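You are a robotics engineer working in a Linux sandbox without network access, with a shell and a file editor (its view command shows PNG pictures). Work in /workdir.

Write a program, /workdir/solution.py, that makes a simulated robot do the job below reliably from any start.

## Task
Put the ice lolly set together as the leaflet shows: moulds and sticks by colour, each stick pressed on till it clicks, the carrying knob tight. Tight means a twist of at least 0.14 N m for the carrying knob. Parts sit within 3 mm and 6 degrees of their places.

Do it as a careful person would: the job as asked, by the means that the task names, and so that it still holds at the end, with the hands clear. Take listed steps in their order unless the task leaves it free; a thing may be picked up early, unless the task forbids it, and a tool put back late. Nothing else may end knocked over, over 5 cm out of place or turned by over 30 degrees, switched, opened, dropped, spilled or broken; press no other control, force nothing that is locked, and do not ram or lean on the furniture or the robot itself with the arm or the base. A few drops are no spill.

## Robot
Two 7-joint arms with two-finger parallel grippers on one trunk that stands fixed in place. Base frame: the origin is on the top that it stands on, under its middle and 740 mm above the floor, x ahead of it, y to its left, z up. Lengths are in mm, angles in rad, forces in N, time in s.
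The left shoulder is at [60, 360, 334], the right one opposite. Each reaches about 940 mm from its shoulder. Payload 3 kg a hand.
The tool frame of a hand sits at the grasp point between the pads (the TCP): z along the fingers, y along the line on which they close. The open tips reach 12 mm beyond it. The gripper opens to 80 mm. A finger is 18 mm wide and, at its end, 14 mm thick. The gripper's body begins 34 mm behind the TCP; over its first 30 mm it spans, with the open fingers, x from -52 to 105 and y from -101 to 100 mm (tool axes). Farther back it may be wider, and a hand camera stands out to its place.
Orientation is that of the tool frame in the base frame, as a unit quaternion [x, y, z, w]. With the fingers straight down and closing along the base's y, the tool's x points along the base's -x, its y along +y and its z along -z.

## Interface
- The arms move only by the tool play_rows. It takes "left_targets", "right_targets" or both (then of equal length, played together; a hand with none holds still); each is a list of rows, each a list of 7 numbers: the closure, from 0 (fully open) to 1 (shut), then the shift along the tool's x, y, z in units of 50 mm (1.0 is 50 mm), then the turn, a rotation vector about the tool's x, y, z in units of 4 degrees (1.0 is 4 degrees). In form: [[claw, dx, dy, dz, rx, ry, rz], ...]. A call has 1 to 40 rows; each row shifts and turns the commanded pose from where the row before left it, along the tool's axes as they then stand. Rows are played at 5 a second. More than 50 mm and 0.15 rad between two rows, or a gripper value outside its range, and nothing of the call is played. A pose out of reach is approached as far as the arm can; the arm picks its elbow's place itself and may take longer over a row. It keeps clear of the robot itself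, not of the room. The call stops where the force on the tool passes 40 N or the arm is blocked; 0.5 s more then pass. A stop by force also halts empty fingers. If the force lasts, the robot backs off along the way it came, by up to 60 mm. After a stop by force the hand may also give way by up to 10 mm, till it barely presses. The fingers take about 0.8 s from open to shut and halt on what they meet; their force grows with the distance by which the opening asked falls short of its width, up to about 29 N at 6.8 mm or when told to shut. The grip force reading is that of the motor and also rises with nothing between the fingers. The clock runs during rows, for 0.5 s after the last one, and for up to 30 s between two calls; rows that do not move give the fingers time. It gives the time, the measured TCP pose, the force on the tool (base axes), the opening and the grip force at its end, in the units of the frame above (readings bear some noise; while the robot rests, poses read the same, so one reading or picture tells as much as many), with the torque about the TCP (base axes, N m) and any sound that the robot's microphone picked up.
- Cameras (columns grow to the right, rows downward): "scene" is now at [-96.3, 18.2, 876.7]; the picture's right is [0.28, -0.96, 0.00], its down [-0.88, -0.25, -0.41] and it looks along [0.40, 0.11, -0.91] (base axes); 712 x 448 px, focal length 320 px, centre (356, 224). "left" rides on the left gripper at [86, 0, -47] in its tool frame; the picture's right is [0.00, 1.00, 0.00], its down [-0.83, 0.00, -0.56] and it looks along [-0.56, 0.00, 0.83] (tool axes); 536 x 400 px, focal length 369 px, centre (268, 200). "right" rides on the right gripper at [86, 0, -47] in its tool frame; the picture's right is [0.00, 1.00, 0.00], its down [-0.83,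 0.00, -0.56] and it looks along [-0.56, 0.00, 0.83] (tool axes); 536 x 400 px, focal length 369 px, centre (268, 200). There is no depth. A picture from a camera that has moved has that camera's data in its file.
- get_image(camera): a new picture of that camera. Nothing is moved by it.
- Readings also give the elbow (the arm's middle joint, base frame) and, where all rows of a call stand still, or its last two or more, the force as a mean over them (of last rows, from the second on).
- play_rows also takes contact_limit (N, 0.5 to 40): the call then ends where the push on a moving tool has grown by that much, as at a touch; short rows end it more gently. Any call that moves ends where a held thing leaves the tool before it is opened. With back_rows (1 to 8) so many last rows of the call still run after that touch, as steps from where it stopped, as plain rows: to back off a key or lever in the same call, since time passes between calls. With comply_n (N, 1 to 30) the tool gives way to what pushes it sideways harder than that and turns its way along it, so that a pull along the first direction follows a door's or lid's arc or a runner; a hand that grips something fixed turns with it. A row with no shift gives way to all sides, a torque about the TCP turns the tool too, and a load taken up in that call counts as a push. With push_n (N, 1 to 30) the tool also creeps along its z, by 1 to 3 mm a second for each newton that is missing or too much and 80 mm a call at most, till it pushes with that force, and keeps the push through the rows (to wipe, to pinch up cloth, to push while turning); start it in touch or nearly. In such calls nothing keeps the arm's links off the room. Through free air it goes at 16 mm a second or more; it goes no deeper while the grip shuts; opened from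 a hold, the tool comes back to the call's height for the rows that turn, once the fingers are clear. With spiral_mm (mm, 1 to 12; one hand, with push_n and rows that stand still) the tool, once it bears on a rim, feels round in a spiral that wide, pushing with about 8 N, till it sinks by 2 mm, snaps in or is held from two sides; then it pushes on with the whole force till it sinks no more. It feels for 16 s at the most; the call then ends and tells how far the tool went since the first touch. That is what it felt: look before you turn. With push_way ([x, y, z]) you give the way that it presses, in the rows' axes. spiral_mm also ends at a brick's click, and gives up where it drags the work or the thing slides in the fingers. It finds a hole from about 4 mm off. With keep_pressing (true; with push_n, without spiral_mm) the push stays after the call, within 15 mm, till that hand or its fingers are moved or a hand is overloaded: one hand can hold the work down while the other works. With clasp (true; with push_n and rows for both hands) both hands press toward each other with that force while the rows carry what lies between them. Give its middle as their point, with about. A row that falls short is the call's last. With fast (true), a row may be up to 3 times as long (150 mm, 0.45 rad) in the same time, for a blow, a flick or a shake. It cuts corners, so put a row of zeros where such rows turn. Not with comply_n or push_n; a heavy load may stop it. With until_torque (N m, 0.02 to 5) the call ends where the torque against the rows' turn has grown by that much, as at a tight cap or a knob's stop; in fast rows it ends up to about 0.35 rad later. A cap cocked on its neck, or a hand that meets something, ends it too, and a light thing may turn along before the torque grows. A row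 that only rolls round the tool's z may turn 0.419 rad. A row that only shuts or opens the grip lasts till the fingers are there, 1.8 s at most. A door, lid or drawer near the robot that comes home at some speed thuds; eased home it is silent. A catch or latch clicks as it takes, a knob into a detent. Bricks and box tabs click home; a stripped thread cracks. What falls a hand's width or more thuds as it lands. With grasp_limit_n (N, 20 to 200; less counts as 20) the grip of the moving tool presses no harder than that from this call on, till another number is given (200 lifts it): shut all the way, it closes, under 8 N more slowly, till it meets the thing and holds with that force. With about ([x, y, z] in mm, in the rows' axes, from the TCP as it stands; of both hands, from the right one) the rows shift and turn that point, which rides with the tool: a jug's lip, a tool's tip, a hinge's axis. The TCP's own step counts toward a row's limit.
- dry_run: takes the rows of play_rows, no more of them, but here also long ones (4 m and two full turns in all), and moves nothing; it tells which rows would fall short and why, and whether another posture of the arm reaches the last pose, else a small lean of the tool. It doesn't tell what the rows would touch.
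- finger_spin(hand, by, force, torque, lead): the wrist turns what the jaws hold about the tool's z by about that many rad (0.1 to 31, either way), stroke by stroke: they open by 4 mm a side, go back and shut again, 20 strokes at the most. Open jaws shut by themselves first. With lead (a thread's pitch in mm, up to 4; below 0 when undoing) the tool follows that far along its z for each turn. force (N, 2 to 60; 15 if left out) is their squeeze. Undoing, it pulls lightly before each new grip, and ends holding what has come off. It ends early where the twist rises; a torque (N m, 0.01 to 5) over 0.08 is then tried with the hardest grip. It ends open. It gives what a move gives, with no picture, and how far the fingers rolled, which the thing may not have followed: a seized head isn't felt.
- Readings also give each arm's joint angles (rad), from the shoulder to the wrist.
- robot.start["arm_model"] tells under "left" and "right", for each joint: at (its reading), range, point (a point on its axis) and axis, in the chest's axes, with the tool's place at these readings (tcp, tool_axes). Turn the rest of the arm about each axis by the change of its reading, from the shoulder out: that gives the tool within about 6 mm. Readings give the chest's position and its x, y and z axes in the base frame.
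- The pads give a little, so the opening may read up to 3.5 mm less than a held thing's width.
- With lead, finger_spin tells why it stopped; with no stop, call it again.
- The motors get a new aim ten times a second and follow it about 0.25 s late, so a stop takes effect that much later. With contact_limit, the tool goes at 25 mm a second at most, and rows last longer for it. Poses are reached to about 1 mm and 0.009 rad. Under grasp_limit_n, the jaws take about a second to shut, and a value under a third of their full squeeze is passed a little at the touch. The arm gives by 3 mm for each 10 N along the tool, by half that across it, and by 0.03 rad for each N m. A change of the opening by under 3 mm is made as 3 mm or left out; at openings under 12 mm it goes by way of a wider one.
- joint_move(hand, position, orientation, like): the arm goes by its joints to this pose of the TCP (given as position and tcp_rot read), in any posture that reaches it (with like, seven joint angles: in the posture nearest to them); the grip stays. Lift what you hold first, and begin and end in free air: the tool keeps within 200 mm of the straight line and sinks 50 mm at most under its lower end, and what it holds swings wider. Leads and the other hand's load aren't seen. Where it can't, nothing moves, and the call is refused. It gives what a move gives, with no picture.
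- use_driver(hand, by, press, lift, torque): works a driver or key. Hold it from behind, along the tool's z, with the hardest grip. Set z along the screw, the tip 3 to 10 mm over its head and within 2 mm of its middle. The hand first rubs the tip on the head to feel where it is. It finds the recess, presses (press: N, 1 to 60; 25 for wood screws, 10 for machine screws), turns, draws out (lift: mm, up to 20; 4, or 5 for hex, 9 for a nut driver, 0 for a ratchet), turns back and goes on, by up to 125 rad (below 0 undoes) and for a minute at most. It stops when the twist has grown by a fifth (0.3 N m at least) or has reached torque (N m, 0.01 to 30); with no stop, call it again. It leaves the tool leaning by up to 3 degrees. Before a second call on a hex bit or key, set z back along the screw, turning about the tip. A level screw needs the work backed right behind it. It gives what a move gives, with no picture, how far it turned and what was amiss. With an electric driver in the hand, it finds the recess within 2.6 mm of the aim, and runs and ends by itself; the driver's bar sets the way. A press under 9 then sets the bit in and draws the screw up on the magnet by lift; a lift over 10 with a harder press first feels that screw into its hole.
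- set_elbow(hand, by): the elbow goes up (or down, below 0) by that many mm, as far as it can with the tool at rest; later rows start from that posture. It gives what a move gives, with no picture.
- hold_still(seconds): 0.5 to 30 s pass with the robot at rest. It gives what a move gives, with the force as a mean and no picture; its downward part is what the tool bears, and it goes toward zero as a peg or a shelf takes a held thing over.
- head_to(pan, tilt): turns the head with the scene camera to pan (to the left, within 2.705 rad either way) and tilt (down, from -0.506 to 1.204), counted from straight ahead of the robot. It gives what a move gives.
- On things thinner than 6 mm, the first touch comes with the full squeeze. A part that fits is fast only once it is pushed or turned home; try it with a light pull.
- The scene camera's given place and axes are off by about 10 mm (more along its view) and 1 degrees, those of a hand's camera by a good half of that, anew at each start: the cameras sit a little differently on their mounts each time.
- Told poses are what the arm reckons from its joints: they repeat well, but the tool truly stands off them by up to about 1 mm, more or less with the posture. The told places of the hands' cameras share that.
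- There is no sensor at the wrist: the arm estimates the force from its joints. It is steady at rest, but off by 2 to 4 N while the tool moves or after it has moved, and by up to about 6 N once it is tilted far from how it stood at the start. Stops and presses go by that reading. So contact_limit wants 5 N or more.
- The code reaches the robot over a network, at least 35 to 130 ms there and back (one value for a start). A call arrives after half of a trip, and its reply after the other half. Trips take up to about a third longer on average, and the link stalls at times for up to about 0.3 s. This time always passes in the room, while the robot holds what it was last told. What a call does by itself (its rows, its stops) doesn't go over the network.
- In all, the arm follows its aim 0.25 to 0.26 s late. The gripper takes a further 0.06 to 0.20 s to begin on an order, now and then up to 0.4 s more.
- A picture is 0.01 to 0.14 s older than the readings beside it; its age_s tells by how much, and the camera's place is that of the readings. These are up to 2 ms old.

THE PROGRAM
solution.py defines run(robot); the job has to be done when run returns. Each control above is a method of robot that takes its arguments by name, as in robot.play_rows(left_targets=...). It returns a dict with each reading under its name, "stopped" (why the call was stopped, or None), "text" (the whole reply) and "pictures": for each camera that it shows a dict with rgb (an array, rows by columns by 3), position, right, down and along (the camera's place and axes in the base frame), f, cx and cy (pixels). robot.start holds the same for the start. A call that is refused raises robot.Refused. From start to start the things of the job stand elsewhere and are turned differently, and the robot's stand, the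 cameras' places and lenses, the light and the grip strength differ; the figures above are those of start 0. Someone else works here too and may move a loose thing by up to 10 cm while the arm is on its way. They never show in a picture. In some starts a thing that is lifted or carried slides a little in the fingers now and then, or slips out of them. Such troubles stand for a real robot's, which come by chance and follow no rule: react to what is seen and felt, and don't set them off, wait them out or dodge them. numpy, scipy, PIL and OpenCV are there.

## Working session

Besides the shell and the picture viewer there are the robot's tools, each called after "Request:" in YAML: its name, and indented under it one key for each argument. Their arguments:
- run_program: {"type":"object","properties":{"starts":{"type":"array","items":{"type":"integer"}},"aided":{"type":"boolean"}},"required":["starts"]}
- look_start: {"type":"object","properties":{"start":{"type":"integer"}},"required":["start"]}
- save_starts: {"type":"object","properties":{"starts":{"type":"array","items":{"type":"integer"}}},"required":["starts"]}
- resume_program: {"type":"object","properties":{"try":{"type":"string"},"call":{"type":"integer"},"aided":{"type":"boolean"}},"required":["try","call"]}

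Start 0 reads:
t: 0.0
left_position: [501.5, 249.0, 253.3]
left_tcp_rot: [0.0, 1.0, 0.0, 0.0]
left_force: [0.0, 0.0, 0.0]
left_wrist_torque: [0.0, 0.0, 0.0]
left_finger_gap: 80.0
left_grip_force: 0.1
left_joint angles: [0.002, -0.173, 0.244, 2.48, 0.056, 0.829, 0.204]
left_elbow: [85.2, 340.1, 658.9]
right_position: [636.7, -215.3, 318.2]
right_tcp_rot: [-0.001, 1.0, 0.0, 0.001]
right_force: [0.0, 0.0, 0.0]
right_wrist_torque: [0.0, 0.0, 0.0]
right_finger_gap: 80.0
right_grip_force: 0.1
right_joint angles: [0.152, 0.15, 0.098, 1.915, -0.017, 1.075, 0.257]
right_elbow: [186.2, -332.1, 633.9]
chest position: [0.0, 0.1, 334.0]
chest axes: [[1.0, 0.0, 0.0], [0.0, 1.0, 0.0], [0.0, 0.0, 1.0]]
head pan, tilt: [0.279, 1.145]
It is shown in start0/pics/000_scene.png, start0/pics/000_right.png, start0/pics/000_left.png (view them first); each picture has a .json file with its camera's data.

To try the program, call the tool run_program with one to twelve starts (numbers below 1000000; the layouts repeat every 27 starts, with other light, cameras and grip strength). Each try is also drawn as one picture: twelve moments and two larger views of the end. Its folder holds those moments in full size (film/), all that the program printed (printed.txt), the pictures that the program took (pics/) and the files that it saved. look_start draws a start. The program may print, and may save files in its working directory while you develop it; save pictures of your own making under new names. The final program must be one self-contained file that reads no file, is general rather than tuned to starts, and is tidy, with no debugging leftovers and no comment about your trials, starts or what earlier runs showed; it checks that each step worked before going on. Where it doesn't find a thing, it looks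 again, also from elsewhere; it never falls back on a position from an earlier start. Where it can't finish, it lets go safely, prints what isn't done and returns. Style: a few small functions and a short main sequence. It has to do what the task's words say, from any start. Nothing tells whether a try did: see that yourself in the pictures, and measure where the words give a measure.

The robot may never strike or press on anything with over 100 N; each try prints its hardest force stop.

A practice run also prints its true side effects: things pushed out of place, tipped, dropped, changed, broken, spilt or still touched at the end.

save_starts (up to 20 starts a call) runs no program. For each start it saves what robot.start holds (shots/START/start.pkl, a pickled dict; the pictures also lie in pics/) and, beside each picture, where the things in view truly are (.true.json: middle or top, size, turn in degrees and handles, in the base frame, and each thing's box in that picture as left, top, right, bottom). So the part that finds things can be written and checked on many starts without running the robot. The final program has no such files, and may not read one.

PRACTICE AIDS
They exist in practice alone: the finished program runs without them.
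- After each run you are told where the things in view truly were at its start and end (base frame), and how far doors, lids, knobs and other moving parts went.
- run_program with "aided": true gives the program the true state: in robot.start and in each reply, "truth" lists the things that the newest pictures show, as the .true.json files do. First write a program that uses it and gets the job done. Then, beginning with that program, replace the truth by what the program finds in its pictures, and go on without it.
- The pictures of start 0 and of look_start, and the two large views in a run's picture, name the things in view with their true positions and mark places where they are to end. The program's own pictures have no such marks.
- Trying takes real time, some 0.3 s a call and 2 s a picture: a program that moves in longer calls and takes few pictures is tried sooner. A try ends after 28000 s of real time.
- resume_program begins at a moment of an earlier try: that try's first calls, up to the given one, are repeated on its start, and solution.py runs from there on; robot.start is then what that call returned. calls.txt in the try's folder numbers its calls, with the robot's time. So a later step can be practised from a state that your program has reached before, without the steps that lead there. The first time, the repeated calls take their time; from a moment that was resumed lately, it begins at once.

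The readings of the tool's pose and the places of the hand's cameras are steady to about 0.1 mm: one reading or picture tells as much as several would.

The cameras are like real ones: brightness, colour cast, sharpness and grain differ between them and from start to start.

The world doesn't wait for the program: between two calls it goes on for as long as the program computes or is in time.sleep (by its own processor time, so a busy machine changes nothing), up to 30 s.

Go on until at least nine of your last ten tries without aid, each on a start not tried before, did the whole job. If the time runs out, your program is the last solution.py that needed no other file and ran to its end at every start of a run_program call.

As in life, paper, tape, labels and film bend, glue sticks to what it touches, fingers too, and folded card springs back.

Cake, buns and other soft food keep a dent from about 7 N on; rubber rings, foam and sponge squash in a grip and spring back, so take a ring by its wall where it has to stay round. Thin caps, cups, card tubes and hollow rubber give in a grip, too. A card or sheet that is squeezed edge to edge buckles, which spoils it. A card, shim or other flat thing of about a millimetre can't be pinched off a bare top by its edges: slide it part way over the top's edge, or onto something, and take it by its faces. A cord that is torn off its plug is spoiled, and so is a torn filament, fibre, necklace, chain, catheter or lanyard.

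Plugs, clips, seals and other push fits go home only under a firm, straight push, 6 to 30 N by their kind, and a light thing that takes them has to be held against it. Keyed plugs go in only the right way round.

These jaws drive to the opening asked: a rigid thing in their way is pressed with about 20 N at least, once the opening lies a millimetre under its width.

```bash
cd /workdir; ls -laR . | head -50; cat start0/pics/*.json; nproc; free -g; python3 -c "import cv2, scipy, numpy; print(cv2.__version__, scipy.__version__, numpy.__version__)"
```

```text
.:
total 16
drwxr-xr-x  4 agent agent 4096 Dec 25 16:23 .
drwxr-xr-x 22 root  root  4096 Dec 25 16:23 ..
drwxr-xr-x  2 agent agent 4096 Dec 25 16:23 pics
drwxr-xr-x  3 agent agent 4096 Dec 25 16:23 start0

./pics:
total 8
drwxr-xr-x 2 agent agent 4096 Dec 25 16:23 .
drwxr-xr-x 4 agent agent 4096 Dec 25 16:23 ..

./start0:
total 12
drwxr-xr-x 3 agent agent 4096 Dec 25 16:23 .
drwxr-xr-x 4 agent agent 4096 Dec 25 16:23 ..
drwxr-xr-x 2 agent agent 4096 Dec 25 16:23 pics

./start0/pics:
total 964
drwxr-xr-x 2 agent agent   4096 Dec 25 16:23 .
drwxr-xr-x 3 agent agent   4096 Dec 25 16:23 ..
-rw-r--r-- 1 agent agent    191 Jan  1  1970 000_left.json
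-rw-r--r-- 1 agent agent 251929 Jan  1  1970 000_left.png
-rw-r--r-- 1 agent agent    195 Jan  1  1970 000_right.json
-rw-r--r-- 1 agent agent 245883 Jan  1  1970 000_right.png
-rw-r--r-- 1 agent agent    194 Jan  1  1970 000_scene.json
-rw-r--r-- 1 agent agent 461528 Jan  1  1970 000_scene.png
{"position": [414.9, 248.7, 300.3], "right": [-0.0, 1.0, -0.0001], "down": [0.8272, 0.0001, 0.5619], "along": [0.5619, -0.0001, -0.8272], "f": 369.2, "cx": 268.0, "cy": 200.0, "age_s": 0.042}{"position": [550.1, -215.0, 365.0], "right": [-0.0006, 1.0, -0.0005], "down": [0.8258, 0.0008, 0.5641], "along": [0.5641, -0.0001, -0.8258], "f": 369.2, "cx": 268.0, "cy": 200.0, "age_s": 0.041}{"position": [-96.3, 18.2, 876.7], "right": [0.2752, -0.9614, 0.0], "down": [-0.8754, -0.2506, -0.4134], "along": [0.3974, 0.1138, -0.9105], "f": 319.7, "cx": 356.0, "cy": 224.0, "age_s": 0.032}2
               total        used        free      shared  buff/cache   available
Mem:               3           0           3           0           0           3
Swap:              0           0           0
4.12.0 1.16.1 2.3.5
```

View /workdir/start0/pics/000_scene.png

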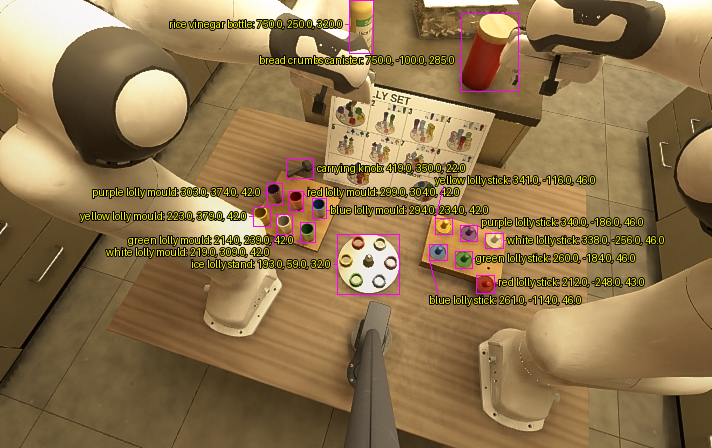

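View /workdir/start0/pics/000_left.png

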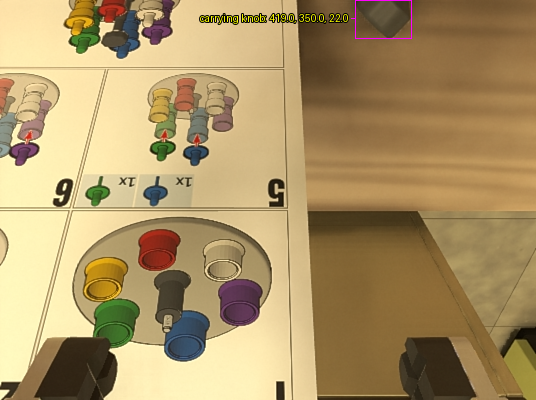

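View /workdir/start0/pics/000_right.png

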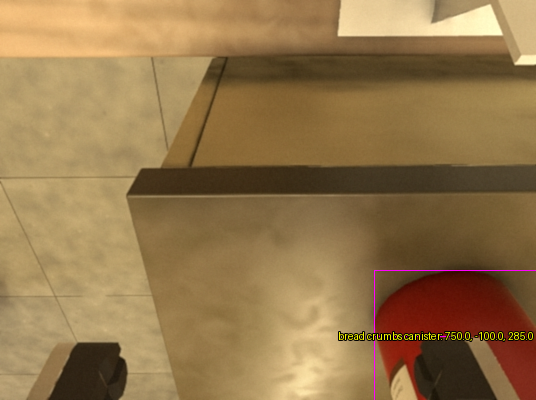

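Request:
save_starts:
  starts: [0,1,2,3,4,5,6,7,8,9,10,11,12,13,14,15,16,17,18,19]

```text
shots/0: start.pkl, pics/000_scene.true.json, pics/000_right.true.json, pics/000_left.true.json
shots/1: start.pkl, pics/000_scene.true.json, pics/000_right.true.json, pics/000_left.true.json
shots/2: start.pkl, pics/000_scene.true.json, pics/000_right.true.json, pics/000_left.true.json
shots/3: start.pkl, pics/000_scene.true.json, pics/000_right.true.json, pics/000_left.true.json
shots/4: start.pkl, pics/000_scene.true.json, pics/000_right.true.json, pics/000_left.true.json
shots/5: start.pkl, pics/000_scene.true.json, pics/000_right.true.json, pics/000_left.true.json
shots/6: start.pkl, pics/000_scene.true.json, pics/000_right.true.json, pics/000_left.true.json
shots/7: start.pkl, pics/000_scene.true.json, pics/000_right.true.json, pics/000_left.true.json
shots/8: start.pkl, pics/000_scene.true.json, pics/000_right.true.json, pics/000_left.true.json
shots/9: start.pkl, pics/000_scene.true.json, pics/000_right.true.json, pics/000_left.true.json
shots/10: start.pkl, pics/000_scene.true.json, pics/000_right.true.json, pics/000_left.true.json
shots/11: start.pkl, pics/000_scene.true.json, pics/000_right.true.json, pics/000_left.true.json
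shots/12: start.pkl, pics/000_scene.true.json, pics/000_right.true.json, pics/000_left.true.json
shots/13: start.pkl, pics/000_scene.true.json, pics/000_right.true.json, pics/000_left.true.json
shots/14: start.pkl, pics/000_scene.true.json, pics/000_right.true.json, pics/000_left.true.json
shots/15: start.pkl, pics/000_scene.true.json, pics/000_right.true.json, pics/000_left.true.json
shots/16: start.pkl, pics/000_scene.true.json, pics/000_right.true.json, pics/000_left.true.json
shots/17: start.pkl, pics/000_scene.true.json, pics/000_right.true.json, pics/000_left.true.json
shots/18: start.pkl, pics/000_scene.true.json, pics/000_right.true.json, pics/000_left.true.json
shots/19: start.pkl, pics/000_scene.true.json, pics/000_right.true.json, pics/000_left.true.json
```

Request:
look_start:
  start: 1

```text
t: 0.0
left_position: [496.7, 298.5, 255.8]
left_tcp_rot: [0.0, 1.0, 0.0, 0.0]
left_force: [0.0, 0.0, 0.0]
left_wrist_torque: [0.0, 0.0, 0.0]
left_finger_gap: 80.0
left_grip_force: 0.0
left_joint angles: [0.075, -0.213, 0.066, 2.522, 0.017, 0.833, 0.127]
left_elbow: [73.0, 353.9, 660.0]
right_position: [520.7, -215.0, 335.1]
right_tcp_rot: [0.0, 1.0, 0.0, 0.0]
right_force: [0.0, 0.0, 0.0]
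right_wrist_torque: [0.0, 0.0, 0.0]
right_finger_gap: 80.0
right_grip_force: 0.0
right_joint angles: [0.211, -0.194, 0.089, 2.279, 0.021, 1.054, 0.29]
right_elbow: [77.9, -349.1, 659.9]
chest position: [-0.1, 0.0, 334.0]
chest axes: [[1.0, 0.0, 0.0], [0.0, 1.0, 0.0], [0.0, 0.0, 1.0]]
head pan, tilt: [0.061, 1.065]
pictures: runs/002_start1/pics/000_scene.png, runs/002_start1/pics/000_right.png, runs/002_start1/pics/000_left.png
```

```bash
cd /workdir; ls -R shots/0 pics runs | head -60; python3 -c "
import json,pickle
print(json.dumps(json.load(open('shots/0/pics/000_scene.true.json')),indent=0)[:6000].replace('\n',' '))
d=pickle.load(open('shots/0/start.pkl','rb'))
for k,v in d.items():
    if k!='pictures': print(k,':',v)
print({k:(v if k!='rgb' else v.shape) for k,v in d['pictures']['scene'].items()})
"
```

```text
pics:

runs:
002_start1

runs/002_start1:
pics

runs/002_start1/pics:
000_left.json
000_left.png
000_right.json
000_right.png
000_scene.json
000_scene.png

shots/0:
pics
start.pkl

shots/0/pics:
000_left.json
000_left.png
000_left.true.json
000_right.json
000_right.png
000_right.true.json
000_scene.json
000_scene.png
000_scene.true.json
{ "time_s": 0.0, "things": [ { "name": "ice lolly stand", "centre": [ 193.0, 59.0, 32.0 ], "size": [ 174.0, 174.0, 64.0 ], "yaw": 103.0, "tilt": 0, "foot_top_z": [ 0.0, 64.0 ], "box": [ 337, 234, 399, 294 ] }, { "name": "red lolly mould", "centre": [ 299.0, 304.0, 42.0 ], "size": [ 38.0, 36.0, 75.0 ], "yaw": -94.0, "tilt": 0, "foot_top_z": [ 4.0, 79.0 ], "box": [ 289, 191, 303, 211 ] }, { "name": "yellow lolly mould", "centre": [ 223.0, 379.0, 42.0 ], "size": [ 38.0, 36.0, 75.0 ], "yaw": -94.0, "tilt": 0, "foot_top_z": [ 4.0, 79.0 ], "box": [ 253, 207, 270, 226 ] }, { "name": "green lolly mould", "centre": [ 214.0, 239.0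, 42.0 ], "size": [ 38.0, 36.0, 75.0 ], "yaw": -94.0, "tilt": 0, "foot_top_z": [ 4.0, 79.0 ], "box": [ 300, 222, 315, 242 ] }, { "name": "blue lolly mould", "centre": [ 294.0, 234.0, 42.0 ], "size": [ 38.0, 36.0, 75.0 ], "yaw": -94.0, "tilt": 0, "foot_top_z": [ 4.0, 79.0 ], "box": [ 312, 198, 326, 218 ] }, { "name": "purple lolly mould", "centre": [ 303.0, 374.0, 42.0 ], "size": [ 38.0, 36.0, 75.0 ], "yaw": -94.0, "tilt": 0, "foot_top_z": [ 4.0, 79.0 ], "box": [ 267, 183, 282, 204 ] }, { "name": "white lolly mould", "centre": [ 219.0, 309.0, 42.0 ], "size": [ 38.0, 36.0, 75.0 ], "yaw": -94.0, "tilt": 0, "foot_top_z": [ 4.0, 79.0 ], "box": [ 276, 214, 292, 234 ] }, { "name": "red lolly stick", "centre": [ 212.0, -248.0, 43.0 ], "size": [ 45.0, 45.0, 76.0 ], "yaw": -171.0, "tilt": 14, "foot_top_z": [ 0.0, 86.0 ], "box": [ 476, 275, 494, 293 ] }, { "name": "yellow lolly stick", "centre": [ 341.0, -116.0, 46.0 ], "size": [ 45.0, 45.0, 76.0 ], "yaw": -91.0, "tilt": 0, "foot_top_z": [ 8.0, 84.0 ], "box": [ 435, 218, 452, 234 ] }, { "name": "green lolly stick", "centre": [ 260.0, -184.0, 46.0 ], "size": [ 45.0, 45.0, 76.0 ], "yaw": -91.0, "tilt": 0, "foot_top_z": [ 8.0, 84.0 ], "box": [ 455, 251, 472, 268 ] }, { "name": "blue lolly stick", "centre": [ 261.0, -114.0, 46.0 ], "size": [ 45.0, 45.0, 76.0 ], "yaw": -91.0, "tilt": 0, "foot_top_z": [ 8.0, 84.0 ], "box": [ 429, 244, 447, 260 ] }, { "name": "purple lolly stick", "centre": [ 340.0, -186.0, 46.0 ], "size": [ 45.0, 45.0, 76.0 ], "yaw": -91.0, "tilt": 0, "foot_top_z": [ 8.0, 84.0 ], "box": [ 460, 225, 477, 241 ] }, { "name": "white lolly stick", "centre": [ 338.0, -256.0, 46.0 ], "size": [ 45.0, 45.0, 76.0 ], "yaw": -91.0, "tilt": 0, "foot_top_z": [ 8.0, 84.0 ], "box": [ 485, 233, 503, 248 ] }, { "name": "carrying knob", "centre":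 [ 419.0, 350.0, 22.0 ], "size": [ 38.0, 38.0, 82.0 ], "yaw": -138.0, "tilt": 97, "foot_top_z": [ -9.0, 53.0 ], "box": [ 286, 159, 313, 178 ] }, { "name": "bread crumbs canister", "centre": [ 750.0, -100.0, 285.0 ], "size": [ 94.0, 94.0, 160.0 ], "yaw": 19.0, "tilt": 0, "foot_top_z": [ 205.0, 365.0 ], "box": [ 461, 13, 518, 91 ] }, { "name": "rice vinegar bottle", "centre": [ 750.0, 250.0, 320.0 ], "size": [ 64.0, 64.0, 230.0 ], "yaw": -11.0, "tilt": 0, "foot_top_z": [ 205.0, 435.0 ], "box": [ 349, 0, 373, 53 ] } ] }
stopped : None
text : t: 0.0
left_position: [501.5, 249.0, 253.3]
left_tcp_rot: [0.0, 1.0, 0.0, 0.0]
left_force: [0.0, 0.0, 0.0]
left_wrist_torque: [0.0, 0.0, 0.0]
left_finger_gap: 80.0
left_grip_force: 0.1
left_joint angles: [0.002, -0.173, 0.244, 2.48, 0.056, 0.829, 0.204]
left_elbow: [85.2, 340.1, 658.9]
right_position: [636.7, -215.3, 318.2]
right_tcp_rot: [-0.001, 1.0, 0.0, 0.001]
right_force: [0.0, 0.0, 0.0]
right_wrist_torque: [0.0, 0.0, 0.0]
right_finger_gap: 80.0
right_grip_force: 0.1
right_joint angles: [0.152, 0.15, 0.098, 1.915, -0.017, 1.075, 0.257]
right_elbow: [186.2, -332.1, 633.9]
chest position: [0.0, 0.1, 334.0]
chest axes: [[1.0, 0.0, 0.0], [0.0, 1.0, 0.0], [0.0, 0.0, 1.0]]
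head pan, tilt: [0.279, 1.145]
t : 0.0
left_position : [501.5, 249.0, 253.3]
left_tcp_rot : [0.0, 1.0, 0.0, 0.0]
left_force : [0.0, 0.0, 0.0]
left_wrist_torque : [0.0, 0.0, 0.0]
left_finger_gap : 80.0
left_grip_force : 0.1
left_joint angles : [0.002, -0.173, 0.244, 2.48, 0.056, 0.829, 0.204]
left_elbow : [85.2, 340.1, 658.9]
right_position : [636.7, -215.3, 318.2]
right_tcp_rot : [-0.001, 1.0, 0.0, 0.001]
right_force : [0.0, 0.0, 0.0]
right_wrist_torque : [0.0, 0.0, 0.0]
right_finger_gap : 80.0
right_grip_force : 0.1
right_joint angles : [0.152, 0.15, 0.098, 1.915, -0.017, 1.075, 0.257]
right_elbow : [186.2, -332.1, 633.9]
chest position : [0.0, 0.1, 334.0]
chest axes : [[1.0, 0.0, 0.0], [0.0, 1.0, 0.0], [0.0, 0.0, 1.0]]
head pan, tilt : [0.279, 1.145]
arm_model : {'left': {'at': [0.00175, -0.17244, 0.24435, 2.48064, 0.05655, 0.8299, 0.20508], 'range': [[-2.86234, 2.86234], [-1.72788, 1.72788], [-2.86234, 2.86234], [0.10472, 3.03687], [-2.86234, 2.86234], [-0.57596, 3.12414], [-3.64774, 2.07694]], 'point': [[60.0, 360.0, 0.0], [60.0, 360.0, 0.0], [5.8, 360.1, 311.3], [84.6, 340.0, 325.1], [415.4, 266.7, 126.5], [415.4, 266.7, 126.5], [501.5, 248.8, 19.4]], 'axis': [[0.0, 0.0, -1.0], [0.0017, 1.0, 0.0], [0.1716, -0.0003, -0.9852], [0.2399, 0.9699, 0.0415], [-0.7221, 0.1497, 0.6754], [0.2029, 0.9792, -0.0001], [0.0006, 0.0, 1.0]], 'slides': [False, False, False, False, False, False, False], 'tcp': [501.4, 248.8, -80.6], 'tool_axes': [[-1.0, -0.0007, 0.0006], [-0.0007, 1.0, 0.0], [-0.0006, 0.0, -1.0]]}, 'right': {'at': [0.15219, 0.15062, 0.09844, 1.9141, -0.01763, 1.07582, 0.25656], 'range': [[-2.86234, 2.86234], [-1.72788, 1.72788], [-2.86234, 2.86234], [0.10472, 3.03687], [-2.86234, 2.86234], [-0.57596, 3.12414], [-3.64774, 2.07694]], 'point': [[60.0, -360.0, 0.0], [60.0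, -360.0, 0.0], [106.9, -352.8, 312.5], [185.9, -332.5, 300.1], [551.1, -237.7, 191.0], [551.1, -237.7, 191.0], [636.4, -215.3, 84.1]], 'axis': [[0.0, 0.0, 1.0], [-0.1516, 0.9884, 0.0], [0.1484, 0.0228, 0.9887], [-0.247, 0.9689, 0.0148], [0.8518, 0.2244, -0.4734], [-0.2551, 0.9669, -0.0008], [0.0019, -0.0003, -1.0]], 'slides': [False, False, False, False, False, False, False], 'tcp': [636.6, -215.3, -15.9], 'tool_axes': [[-1.0, -0.0015, -0.0019], [-0.0015, 1.0, -0.0003], [0.0019, -0.0003, -1.0]]}}
{'position': array([-96.3,  18.2, 876.7]), 'right': array([ 0.2752, -0.9614,  0.    ]), 'down': array([-0.8754, -0.2506, -0.4134]), 'along': array([ 0.3974,  0.1138, -0.9105]), 'f': 319.7, 'cx': 356.0, 'cy': 224.0, 'age_s': 0.032, 'rgb': (448, 712, 3)}
```

View /workdir/runs/002_start1/pics/000_scene.png

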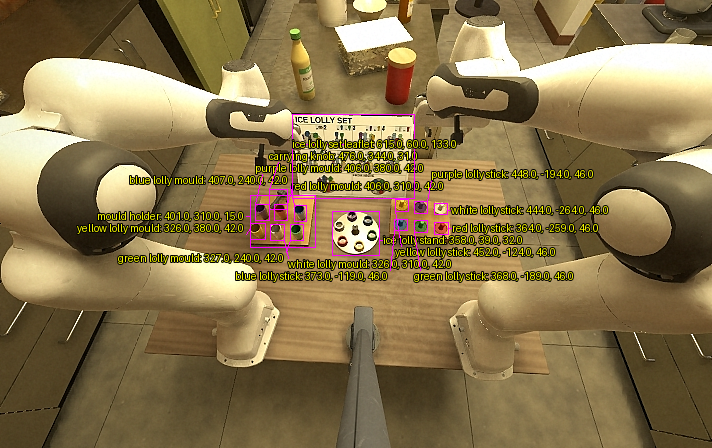

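Request:
save_starts:
  starts: [20,21,22,23,24,25,26,27,28,29,30,31,32,33,34,35,36,37,38,39]

```text
shots/20: start.pkl, pics/000_scene.true.json, pics/000_right.true.json, pics/000_left.true.json
shots/21: start.pkl, pics/000_scene.true.json, pics/000_right.true.json, pics/000_left.true.json
shots/22: start.pkl, pics/000_scene.true.json, pics/000_right.true.json, pics/000_left.true.json
shots/23: start.pkl, pics/000_scene.true.json, pics/000_right.true.json, pics/000_left.true.json
shots/24: start.pkl, pics/000_scene.true.json, pics/000_right.true.json, pics/000_left.true.json
shots/25: start.pkl, pics/000_scene.true.json, pics/000_right.true.json, pics/000_left.true.json
shots/26: start.pkl, pics/000_scene.true.json, pics/000_right.true.json, pics/000_left.true.json
shots/27: start.pkl, pics/000_scene.true.json, pics/000_right.true.json, pics/000_left.true.json
shots/28: start.pkl, pics/000_scene.true.json, pics/000_right.true.json, pics/000_left.true.json
shots/29: start.pkl, pics/000_scene.true.json, pics/000_right.true.json, pics/000_left.true.json
shots/30: start.pkl, pics/000_scene.true.json, pics/000_right.true.json, pics/000_left.true.json
shots/31: start.pkl, pics/000_scene.true.json, pics/000_right.true.json, pics/000_left.true.json
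shots/32: start.pkl, pics/000_scene.true.json, pics/000_right.true.json, pics/000_left.true.json
shots/33: start.pkl, pics/000_scene.true.json, pics/000_right.true.json, pics/000_left.true.json
shots/34: start.pkl, pics/000_scene.true.json, pics/000_right.true.json, pics/000_left.true.json
shots/35: start.pkl, pics/000_scene.true.json, pics/000_right.true.json, pics/000_left.true.json
shots/36: start.pkl, pics/000_scene.true.json, pics/000_right.true.json, pics/000_left.true.json
shots/37: start.pkl, pics/000_scene.true.json, pics/000_right.true.json, pics/000_left.true.json
shots/38: start.pkl, pics/000_scene.true.json, pics/000_right.true.json, pics/000_left.true.json
shots/39: start.pkl, pics/000_scene.true.json, pics/000_right.true.json, pics/000_left.true.json
```

```bash
cd /workdir; python3 -c "
import json,pickle,glob
for s in range(30):
    d=pickle.load(open(f'shots/{s}/start.pkl','rb'))
    T={}
    for c in ['scene','left','right']:
        for t in json.load(open(f'shots/{s}/pics/000_{c}.true.json'))['things']: T[t['name']]=t
    print('==',s,d['left_position'],d['right_position'],d['head pan, tilt'],d['chest position'],d['pictures']['scene']['position'],d['pictures']['scene']['f'],d['pictures']['left']['f'])
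    o=[]
    for n,t in T.items():
        if 'lolly' in n or 'knob' in n or 'holder' in n or 'rack' in n:
            if ('mould' in n or 'stick' in n) and 'holder' not in n and t['tilt']==0 : continue
            o.append(f\"{n.replace('lolly ','').replace('ice ','')} {[int(x) for x in t['centre']]} y{t['yaw']:.0f} t{t['tilt']}\")
    print('   ','; '.join(o))
"

```

```text
== 0 [501.5, 249.0, 253.3] [636.7, -215.3, 318.2] [0.279, 1.145] [0.0, 0.1, 334.0] [-96.3  18.2 876.7] 319.7 369.2
    stand [193, 59, 32] y103 t0; red stick [212, -248, 43] y-171 t14; carrying knob [419, 350, 22] y-138 t97
== 1 [496.7, 298.5, 255.8] [520.7, -215.0, 335.1] [0.061, 1.065] [-0.1, 0.0, 334.0] [-87.4   4.4 882.2] 271.8 369.2
    stand [358, 39, 32] y-165 t0; carrying knob [476, 344, 31] y151 t81; mould holder [401, 310, 15] y-89 t0; set leaflet [615, 60, 133] y-90 t0
== 2 [568.5, 357.5, 259.3] [582.9, -79.1, 300.0] [0.309, 1.08] [-0.2, 0.2, 334.0] [-91.8  21.7 881. ] 272.6 369.2
    stand [313, 98, 32] y-13 t0; red stick [316, -236, 46] y93 t2; green stick [315, -128, 46] y127 t4; carrying knob [461, 405, 31] y-41 t81; set leaflet [615, 110, 133] y-90 t0
== 3 [515.9, 234.3, 247.2] [658.6, -235.0, 288.9] [-0.016, 1.141] [-0.1, -0.0, 334.1] [-93.5  -1.  876.8] 312.8 369.2
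    stand [252, 35, 32] y-179 t0; carrying knob [418, 287, 57] y-95 t0; set leaflet [565, 60, 133] y-90 t0
== 4 [603.0, 311.2, 350.8] [540.0, -206.9, 273.4] [0.14, 1.129] [-0.1, 0.0, 334.0] [-93.2   9.4 877.7] 273.4 369.2
    stand [285, 33, 32] y-93 t0; red stick [214, -300, 24] y172 t119; carrying knob [430, 290, 57] y-90 t0
== 5 [633.2, 211.4, 339.2] [604.5, -297.5, 281.4] [0.04, 1.114] [-0.2, -0.1, 333.8] [-91.2   2.8 878.8] 323.3 369.2
    stand [298, -1, 32] y-86 t0; carrying knob [373, 309, 31] y131 t81
== 6 [590.0, 321.4, 250.0] [568.4, -176.6, 283.5] [0.188, 1.108] [-0.1, 0.0, 334.1] [-92.   13.  879.1] 313.2 369.2
    stand [307, 62, 32] y170 t0; blue stick [257, -100, 45] y111 t7; white stick [469, -327, 24] y-68 t119; carrying knob [406, 270, 34] y169 t88
== 7 [534.1, 202.6, 350.0] [627.9, -188.1, 322.8] [-0.052, 1.117] [0.1, -0.0, 334.0] [-91.5  -3.6 878.5] 330.1 369.2
    stand [286, 43, 32] y94 t0; purple stick [419, -193, 45] y-147 t7; white stick [412, -274, 46] y132 t2; carrying knob [475, 372, 22] y-131 t98
== 8 [539.1, 331.2, 277.9] [532.4, -70.4, 349.7] [0.066, 1.068] [0.0, -0.1, 334.2] [-87.6   4.8 882. ] 286.1 369.2
    stand [393, 109, 32] y-179 t0; carrying knob [471, 359, 57] y-93 t0; set leaflet [615, 110, 133] y-90 t0; mould holder [396, 363, 15] y-93 t0
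== 9 [605.9, 252.5, 284.1] [607.3, -233.3, 349.4] [0.157, 1.164] [0.0, 0.2, 333.9] [-96.3  10.1 875.3] 353.6 369.2
    stand [196, 32, 32] y92 t0; blue stick [235, -110, 46] y-113 t2; white stick [337, -334, 44] y-28 t12; carrying knob [343, 351, 31] y162 t81
== 10 [548.1, 196.5, 256.8] [477.0, -225.9, 294.3] [-0.054, 1.066] [-0.1, -0.1, 334.0] [-87.4  -4.  882.2] 337.0 369.2
    stand [357, 15, 32] y77 t0; carrying knob [449, 293, 57] y-81 t0; set leaflet [615, 10, 133] y-90 t0; stick holder [410, -224, 22] y-84 t0
== 11 [473.8, 310.5, 295.4] [650.8, -145.8, 345.1] [0.105, 1.075] [-0.0, 0.1, 334.0] [-88.5   7.5 881.4] 339.1 369.2
    stand [281, 127, 32] y90 t0; red stick [455, -271, 23] y5 t118; yellow stick [475, -32, 44] y-53 t12; blue stick [288, -11, 24] y-175 t119; carrying knob [511, 370, 24] y58 t100; mould holder [405, 340, 15] y-90 t0
== 12 [497.8, 242.5, 347.9] [614.6, -263.6, 249.3] [-0.098, 1.096] [-0.0, 0.0, 334.2] [-90.1  -6.9 879.9] 278.4 369.2
    stand [337, 46, 32] y-62 t0; red stick [282, -329, 23] y177 t118; carrying knob [455, 318, 31] y156 t81; stick holder [384, -215, 22] y-98 t0
== 13 [598.7, 85.4, 284.4] [481.0, -379.2, 258.1] [-0.091, 1.038] [-0.0, -0.0, 334.1] [-85.4  -6.7 884.1] 326.3 369.2
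    stand [350, -42, 32] y-92 t0; white stick [396, -425, 24] y4 t119; carrying knob [426, 233, 31] y136 t81; set leaflet [565, -40, 133] y-90 t0; stick holder [340, -270, 22] y-90 t0
== 14 [537.7, 425.7, 272.2] [565.7, -84.4, 253.1] [0.148, 1.065] [0.0, -0.0, 334.0] [-87.9  10.7 882.2] 315.7 369.2
    stand [292, 111, 32] y-89 t0; carrying knob [417, 388, 31] y-118 t81; set leaflet [565, 110, 133] y-90 t0
== 15 [498.1, 146.1, 337.1] [528.5, -253.9, 256.7] [0.187, 1.178] [0.1, -0.1, 333.9] [-97.8  11.7 874.4] 279.4 369.2
    stand [193, 19, 32] y-10 t0; red stick [262, -339, 46] y156 t2; yellow stick [336, -96, 24] y-161 t119; green stick [204, -256, 45] y108 t10; carrying knob [351, 292, 57] y-80 t0
== 16 [670.0, 52.0, 260.1] [498.9, -308.5, 264.3] [-0.105, 1.089] [-0.1, 0.1, 333.9] [-89.6  -7.4 880.4] 281.8 369.2
    stand [326, -43, 32] y161 t0; carrying knob [487, 203, 20] y-35 t94; set leaflet [565, -40, 133] y-90 t0
== 17 [460.1, 279.3, 311.7] [583.5, -127.6, 299.2] [0.033, 1.063] [0.1, -0.3, 334.0] [-87.1   2.4 882.3] 344.3 369.2
    stand [343, 114, 32] y-87 t0; red stick [302, -244, 23] y-72 t118; green stick [317, -122, 46] y57 t2; carrying knob [480, 340, 57] y-90 t0; mould holder [405, 340, 15] y-90 t0
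== 18 [645.8, 90.5, 270.7] [510.4, -382.5, 263.7] [-0.138, 1.11] [-0.1, -0.1, 334.1] [-91.5  -9.4 879. ] 327.8 369.2
    stand [278, -44, 32] y-84 t0; red stick [202, -343, 18] y73 t65; white stick [422, -439, 24] y-27 t119; carrying knob [427, 259, 31] y130 t81; set leaflet [565, -40, 133] y-90 t0; stick holder [340, -270, 22] y-90 t0
== 19 [669.7, 49.3, 244.0] [694.3, -360.0, 243.2] [0.211, 1.087] [0.1, 0.1, 334.0] [-90.6  14.8 880.5] 278.4 369.2
    stand [238, -41, 32] y79 t0; carrying knob [378, 217, 57] y-89 t0
== 20 [518.9, 210.1, 257.8] [529.1, -275.2, 242.1] [0.014, 1.112] [0.0, 0.2, 334.1] [-91.    1.  878.9] 270.8 369.2
    stand [286, 19, 32] y-175 t0; carrying knob [432, 285, 30] y55 t79; set leaflet [565, 10, 133] y-90 t0
== 21 [477.5, 317.3, 297.8] [616.9, -143.9, 271.3] [0.155, 1.164] [0.0, 0.1, 334.1] [-96.3  10.  875.4] 269.6 369.2
    stand [206, 70, 32] y-79 t0; red stick [186, -291, 23] y-168 t118; carrying knob [361, 336, 31] y22 t81
== 22 [532.5, 136.0, 320.4] [478.8, -340.4, 312.8] [-0.206, 1.127] [0.1, 0.2, 334.0] [-93.7 -13.8 877.8] 358.7 369.2
    stand [341, -38, 32] y168 t0; red stick [268, -438, 23] y-158 t118; white stick [368, -418, 24] y-130 t119; carrying knob [410, 299, 25] y60 t102; set leaflet [568, -23, 133] y-90 t0; stick holder [340, -270, 22] y-90 t0
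== 23 [508.9, 245.7, 265.7] [640.8, -161.2, 312.2] [-0.059, 1.072] [0.1, 0.1, 334.0] [-87.8  -4.3 881.8] 343.2 369.2
    stand [396, 65, 32] y-85 t0; red stick [327, -283, 45] y-54 t7; blue stick [305, -104, 44] y157 t12; white stick [422, -279, 46] y110 t1; carrying knob [464, 246, 31] y-30 t81; set leaflet [615, 60, 133] y-90 t0
== 24 [531.7, 210.6, 319.8] [635.6, -273.1, 265.1] [0.099, 1.051] [0.0, -0.1, 333.9] [-86.4   7.3 883.3] 368.1 369.2
    stand [342, 54, 32] y-172 t0; purple stick [470, -195, 46] y52 t3; white stick [491, -312, 23] y-144 t118; carrying knob [492, 347, 25] y-32 t101; set leaflet [615, 60, 133] y-90 t0
== 25 [536.5, 299.7, 258.2] [489.6, -223.5, 305.8] [0.016, 1.038] [0.0, 0.2, 334.1] [-85.2   1.2 884.1] 270.6 369.2
    stand [401, 44, 32] y-95 t0; carrying knob [480, 290, 57] y-90 t0; mould holder [405, 290, 15] y-90 t0; stick holder [377, -203, 22] y-64 t0
== 26 [590.8, 344.8, 325.8] [573.7, -263.1, 326.9] [0.176, 1.091] [0.0, -0.0, 334.0] [-90.3  12.4 880.4] 267.1 369.2
    stand [388, 68, 32] y-82 t0; red stick [290, -319, 23] y-146 t118; white stick [506, -289, 18] y98 t65; carrying knob [520, 308, 24] y-49 t67
== 27 [590.4, 320.7, 247.1] [645.6, -120.5, 261.7] [0.298, 1.147] [0.1, 0.1, 334.0] [-96.8  19.4 876.5] 285.7 369.2
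    stand [193, 59, 32] y103 t0; red stick [212, -248, 43] y-171 t14; carrying knob [419, 350, 22] y-138 t97
== 28 [548.3, 288.9, 285.4] [660.0, -166.4, 349.0] [0.183, 1.047] [0.1, 0.2, 334.1] [-87.   13.5 883.4] 334.7 369.2
    stand [358, 39, 32] y-165 t0; carrying knob [476, 344, 31] y151 t81
== 29 [450.7, 266.2, 328.2] [618.2, -98.1, 302.5] [0.077, 1.096] [-0.0, -0.0, 334.1] [-89.9   5.4 880. ] 279.6 369.2
    stand [313, 98, 32] y-13 t0; red stick [316, -236, 46] y93 t2; green stick [315, -128, 46] y127 t4; carrying knob [461, 405, 31] y-41 t81; set leaflet [615, 110, 133] y-90 t0
```

```bash
cd /workdir; mkdir -p v; cat > crop.py <<'E'
import json,pickle,cv2,numpy as np,sys
def crop(s,scale=3):
    d=pickle.load(open(f'shots/{s}/start.pkl','rb'))
    p=d['pictures']['scene']
    T=json.load(open(f'shots/{s}/pics/000_scene.true.json'))['things']
    st=[t for t in T if 'stand' in t['name']][0]
    cx=(st['box'][0]+st['box'][2])//2; cy=(st['box'][1]+st['box'][3])//2
    im=cv2.getRectSubPix(p['rgb'],(330,170),(cx+15,cy-25))
    im=cv2.resize(im,None,fx=scale,fy=scale,interpolation=cv2.INTER_CUBIC)[:,:,::-1].copy()
    cv2.putText(im,str(s),(5,25),0,1,(255,255,0),2)
    return im
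ss=[int(a) for a in sys.argv[2:]]
ims=[crop(s) for s in ss]
rows=[np.hstack(ims[i:i+2]) for i in range(0,len(ims),2)]
cv2.imwrite(sys.argv[1],np.vstack(rows))
E
python3 crop.py v/a.png 0 4 6 11 15 18; python3 crop.py v/b.png 22 23 24 25 26 9
```

```text
(no output)
```

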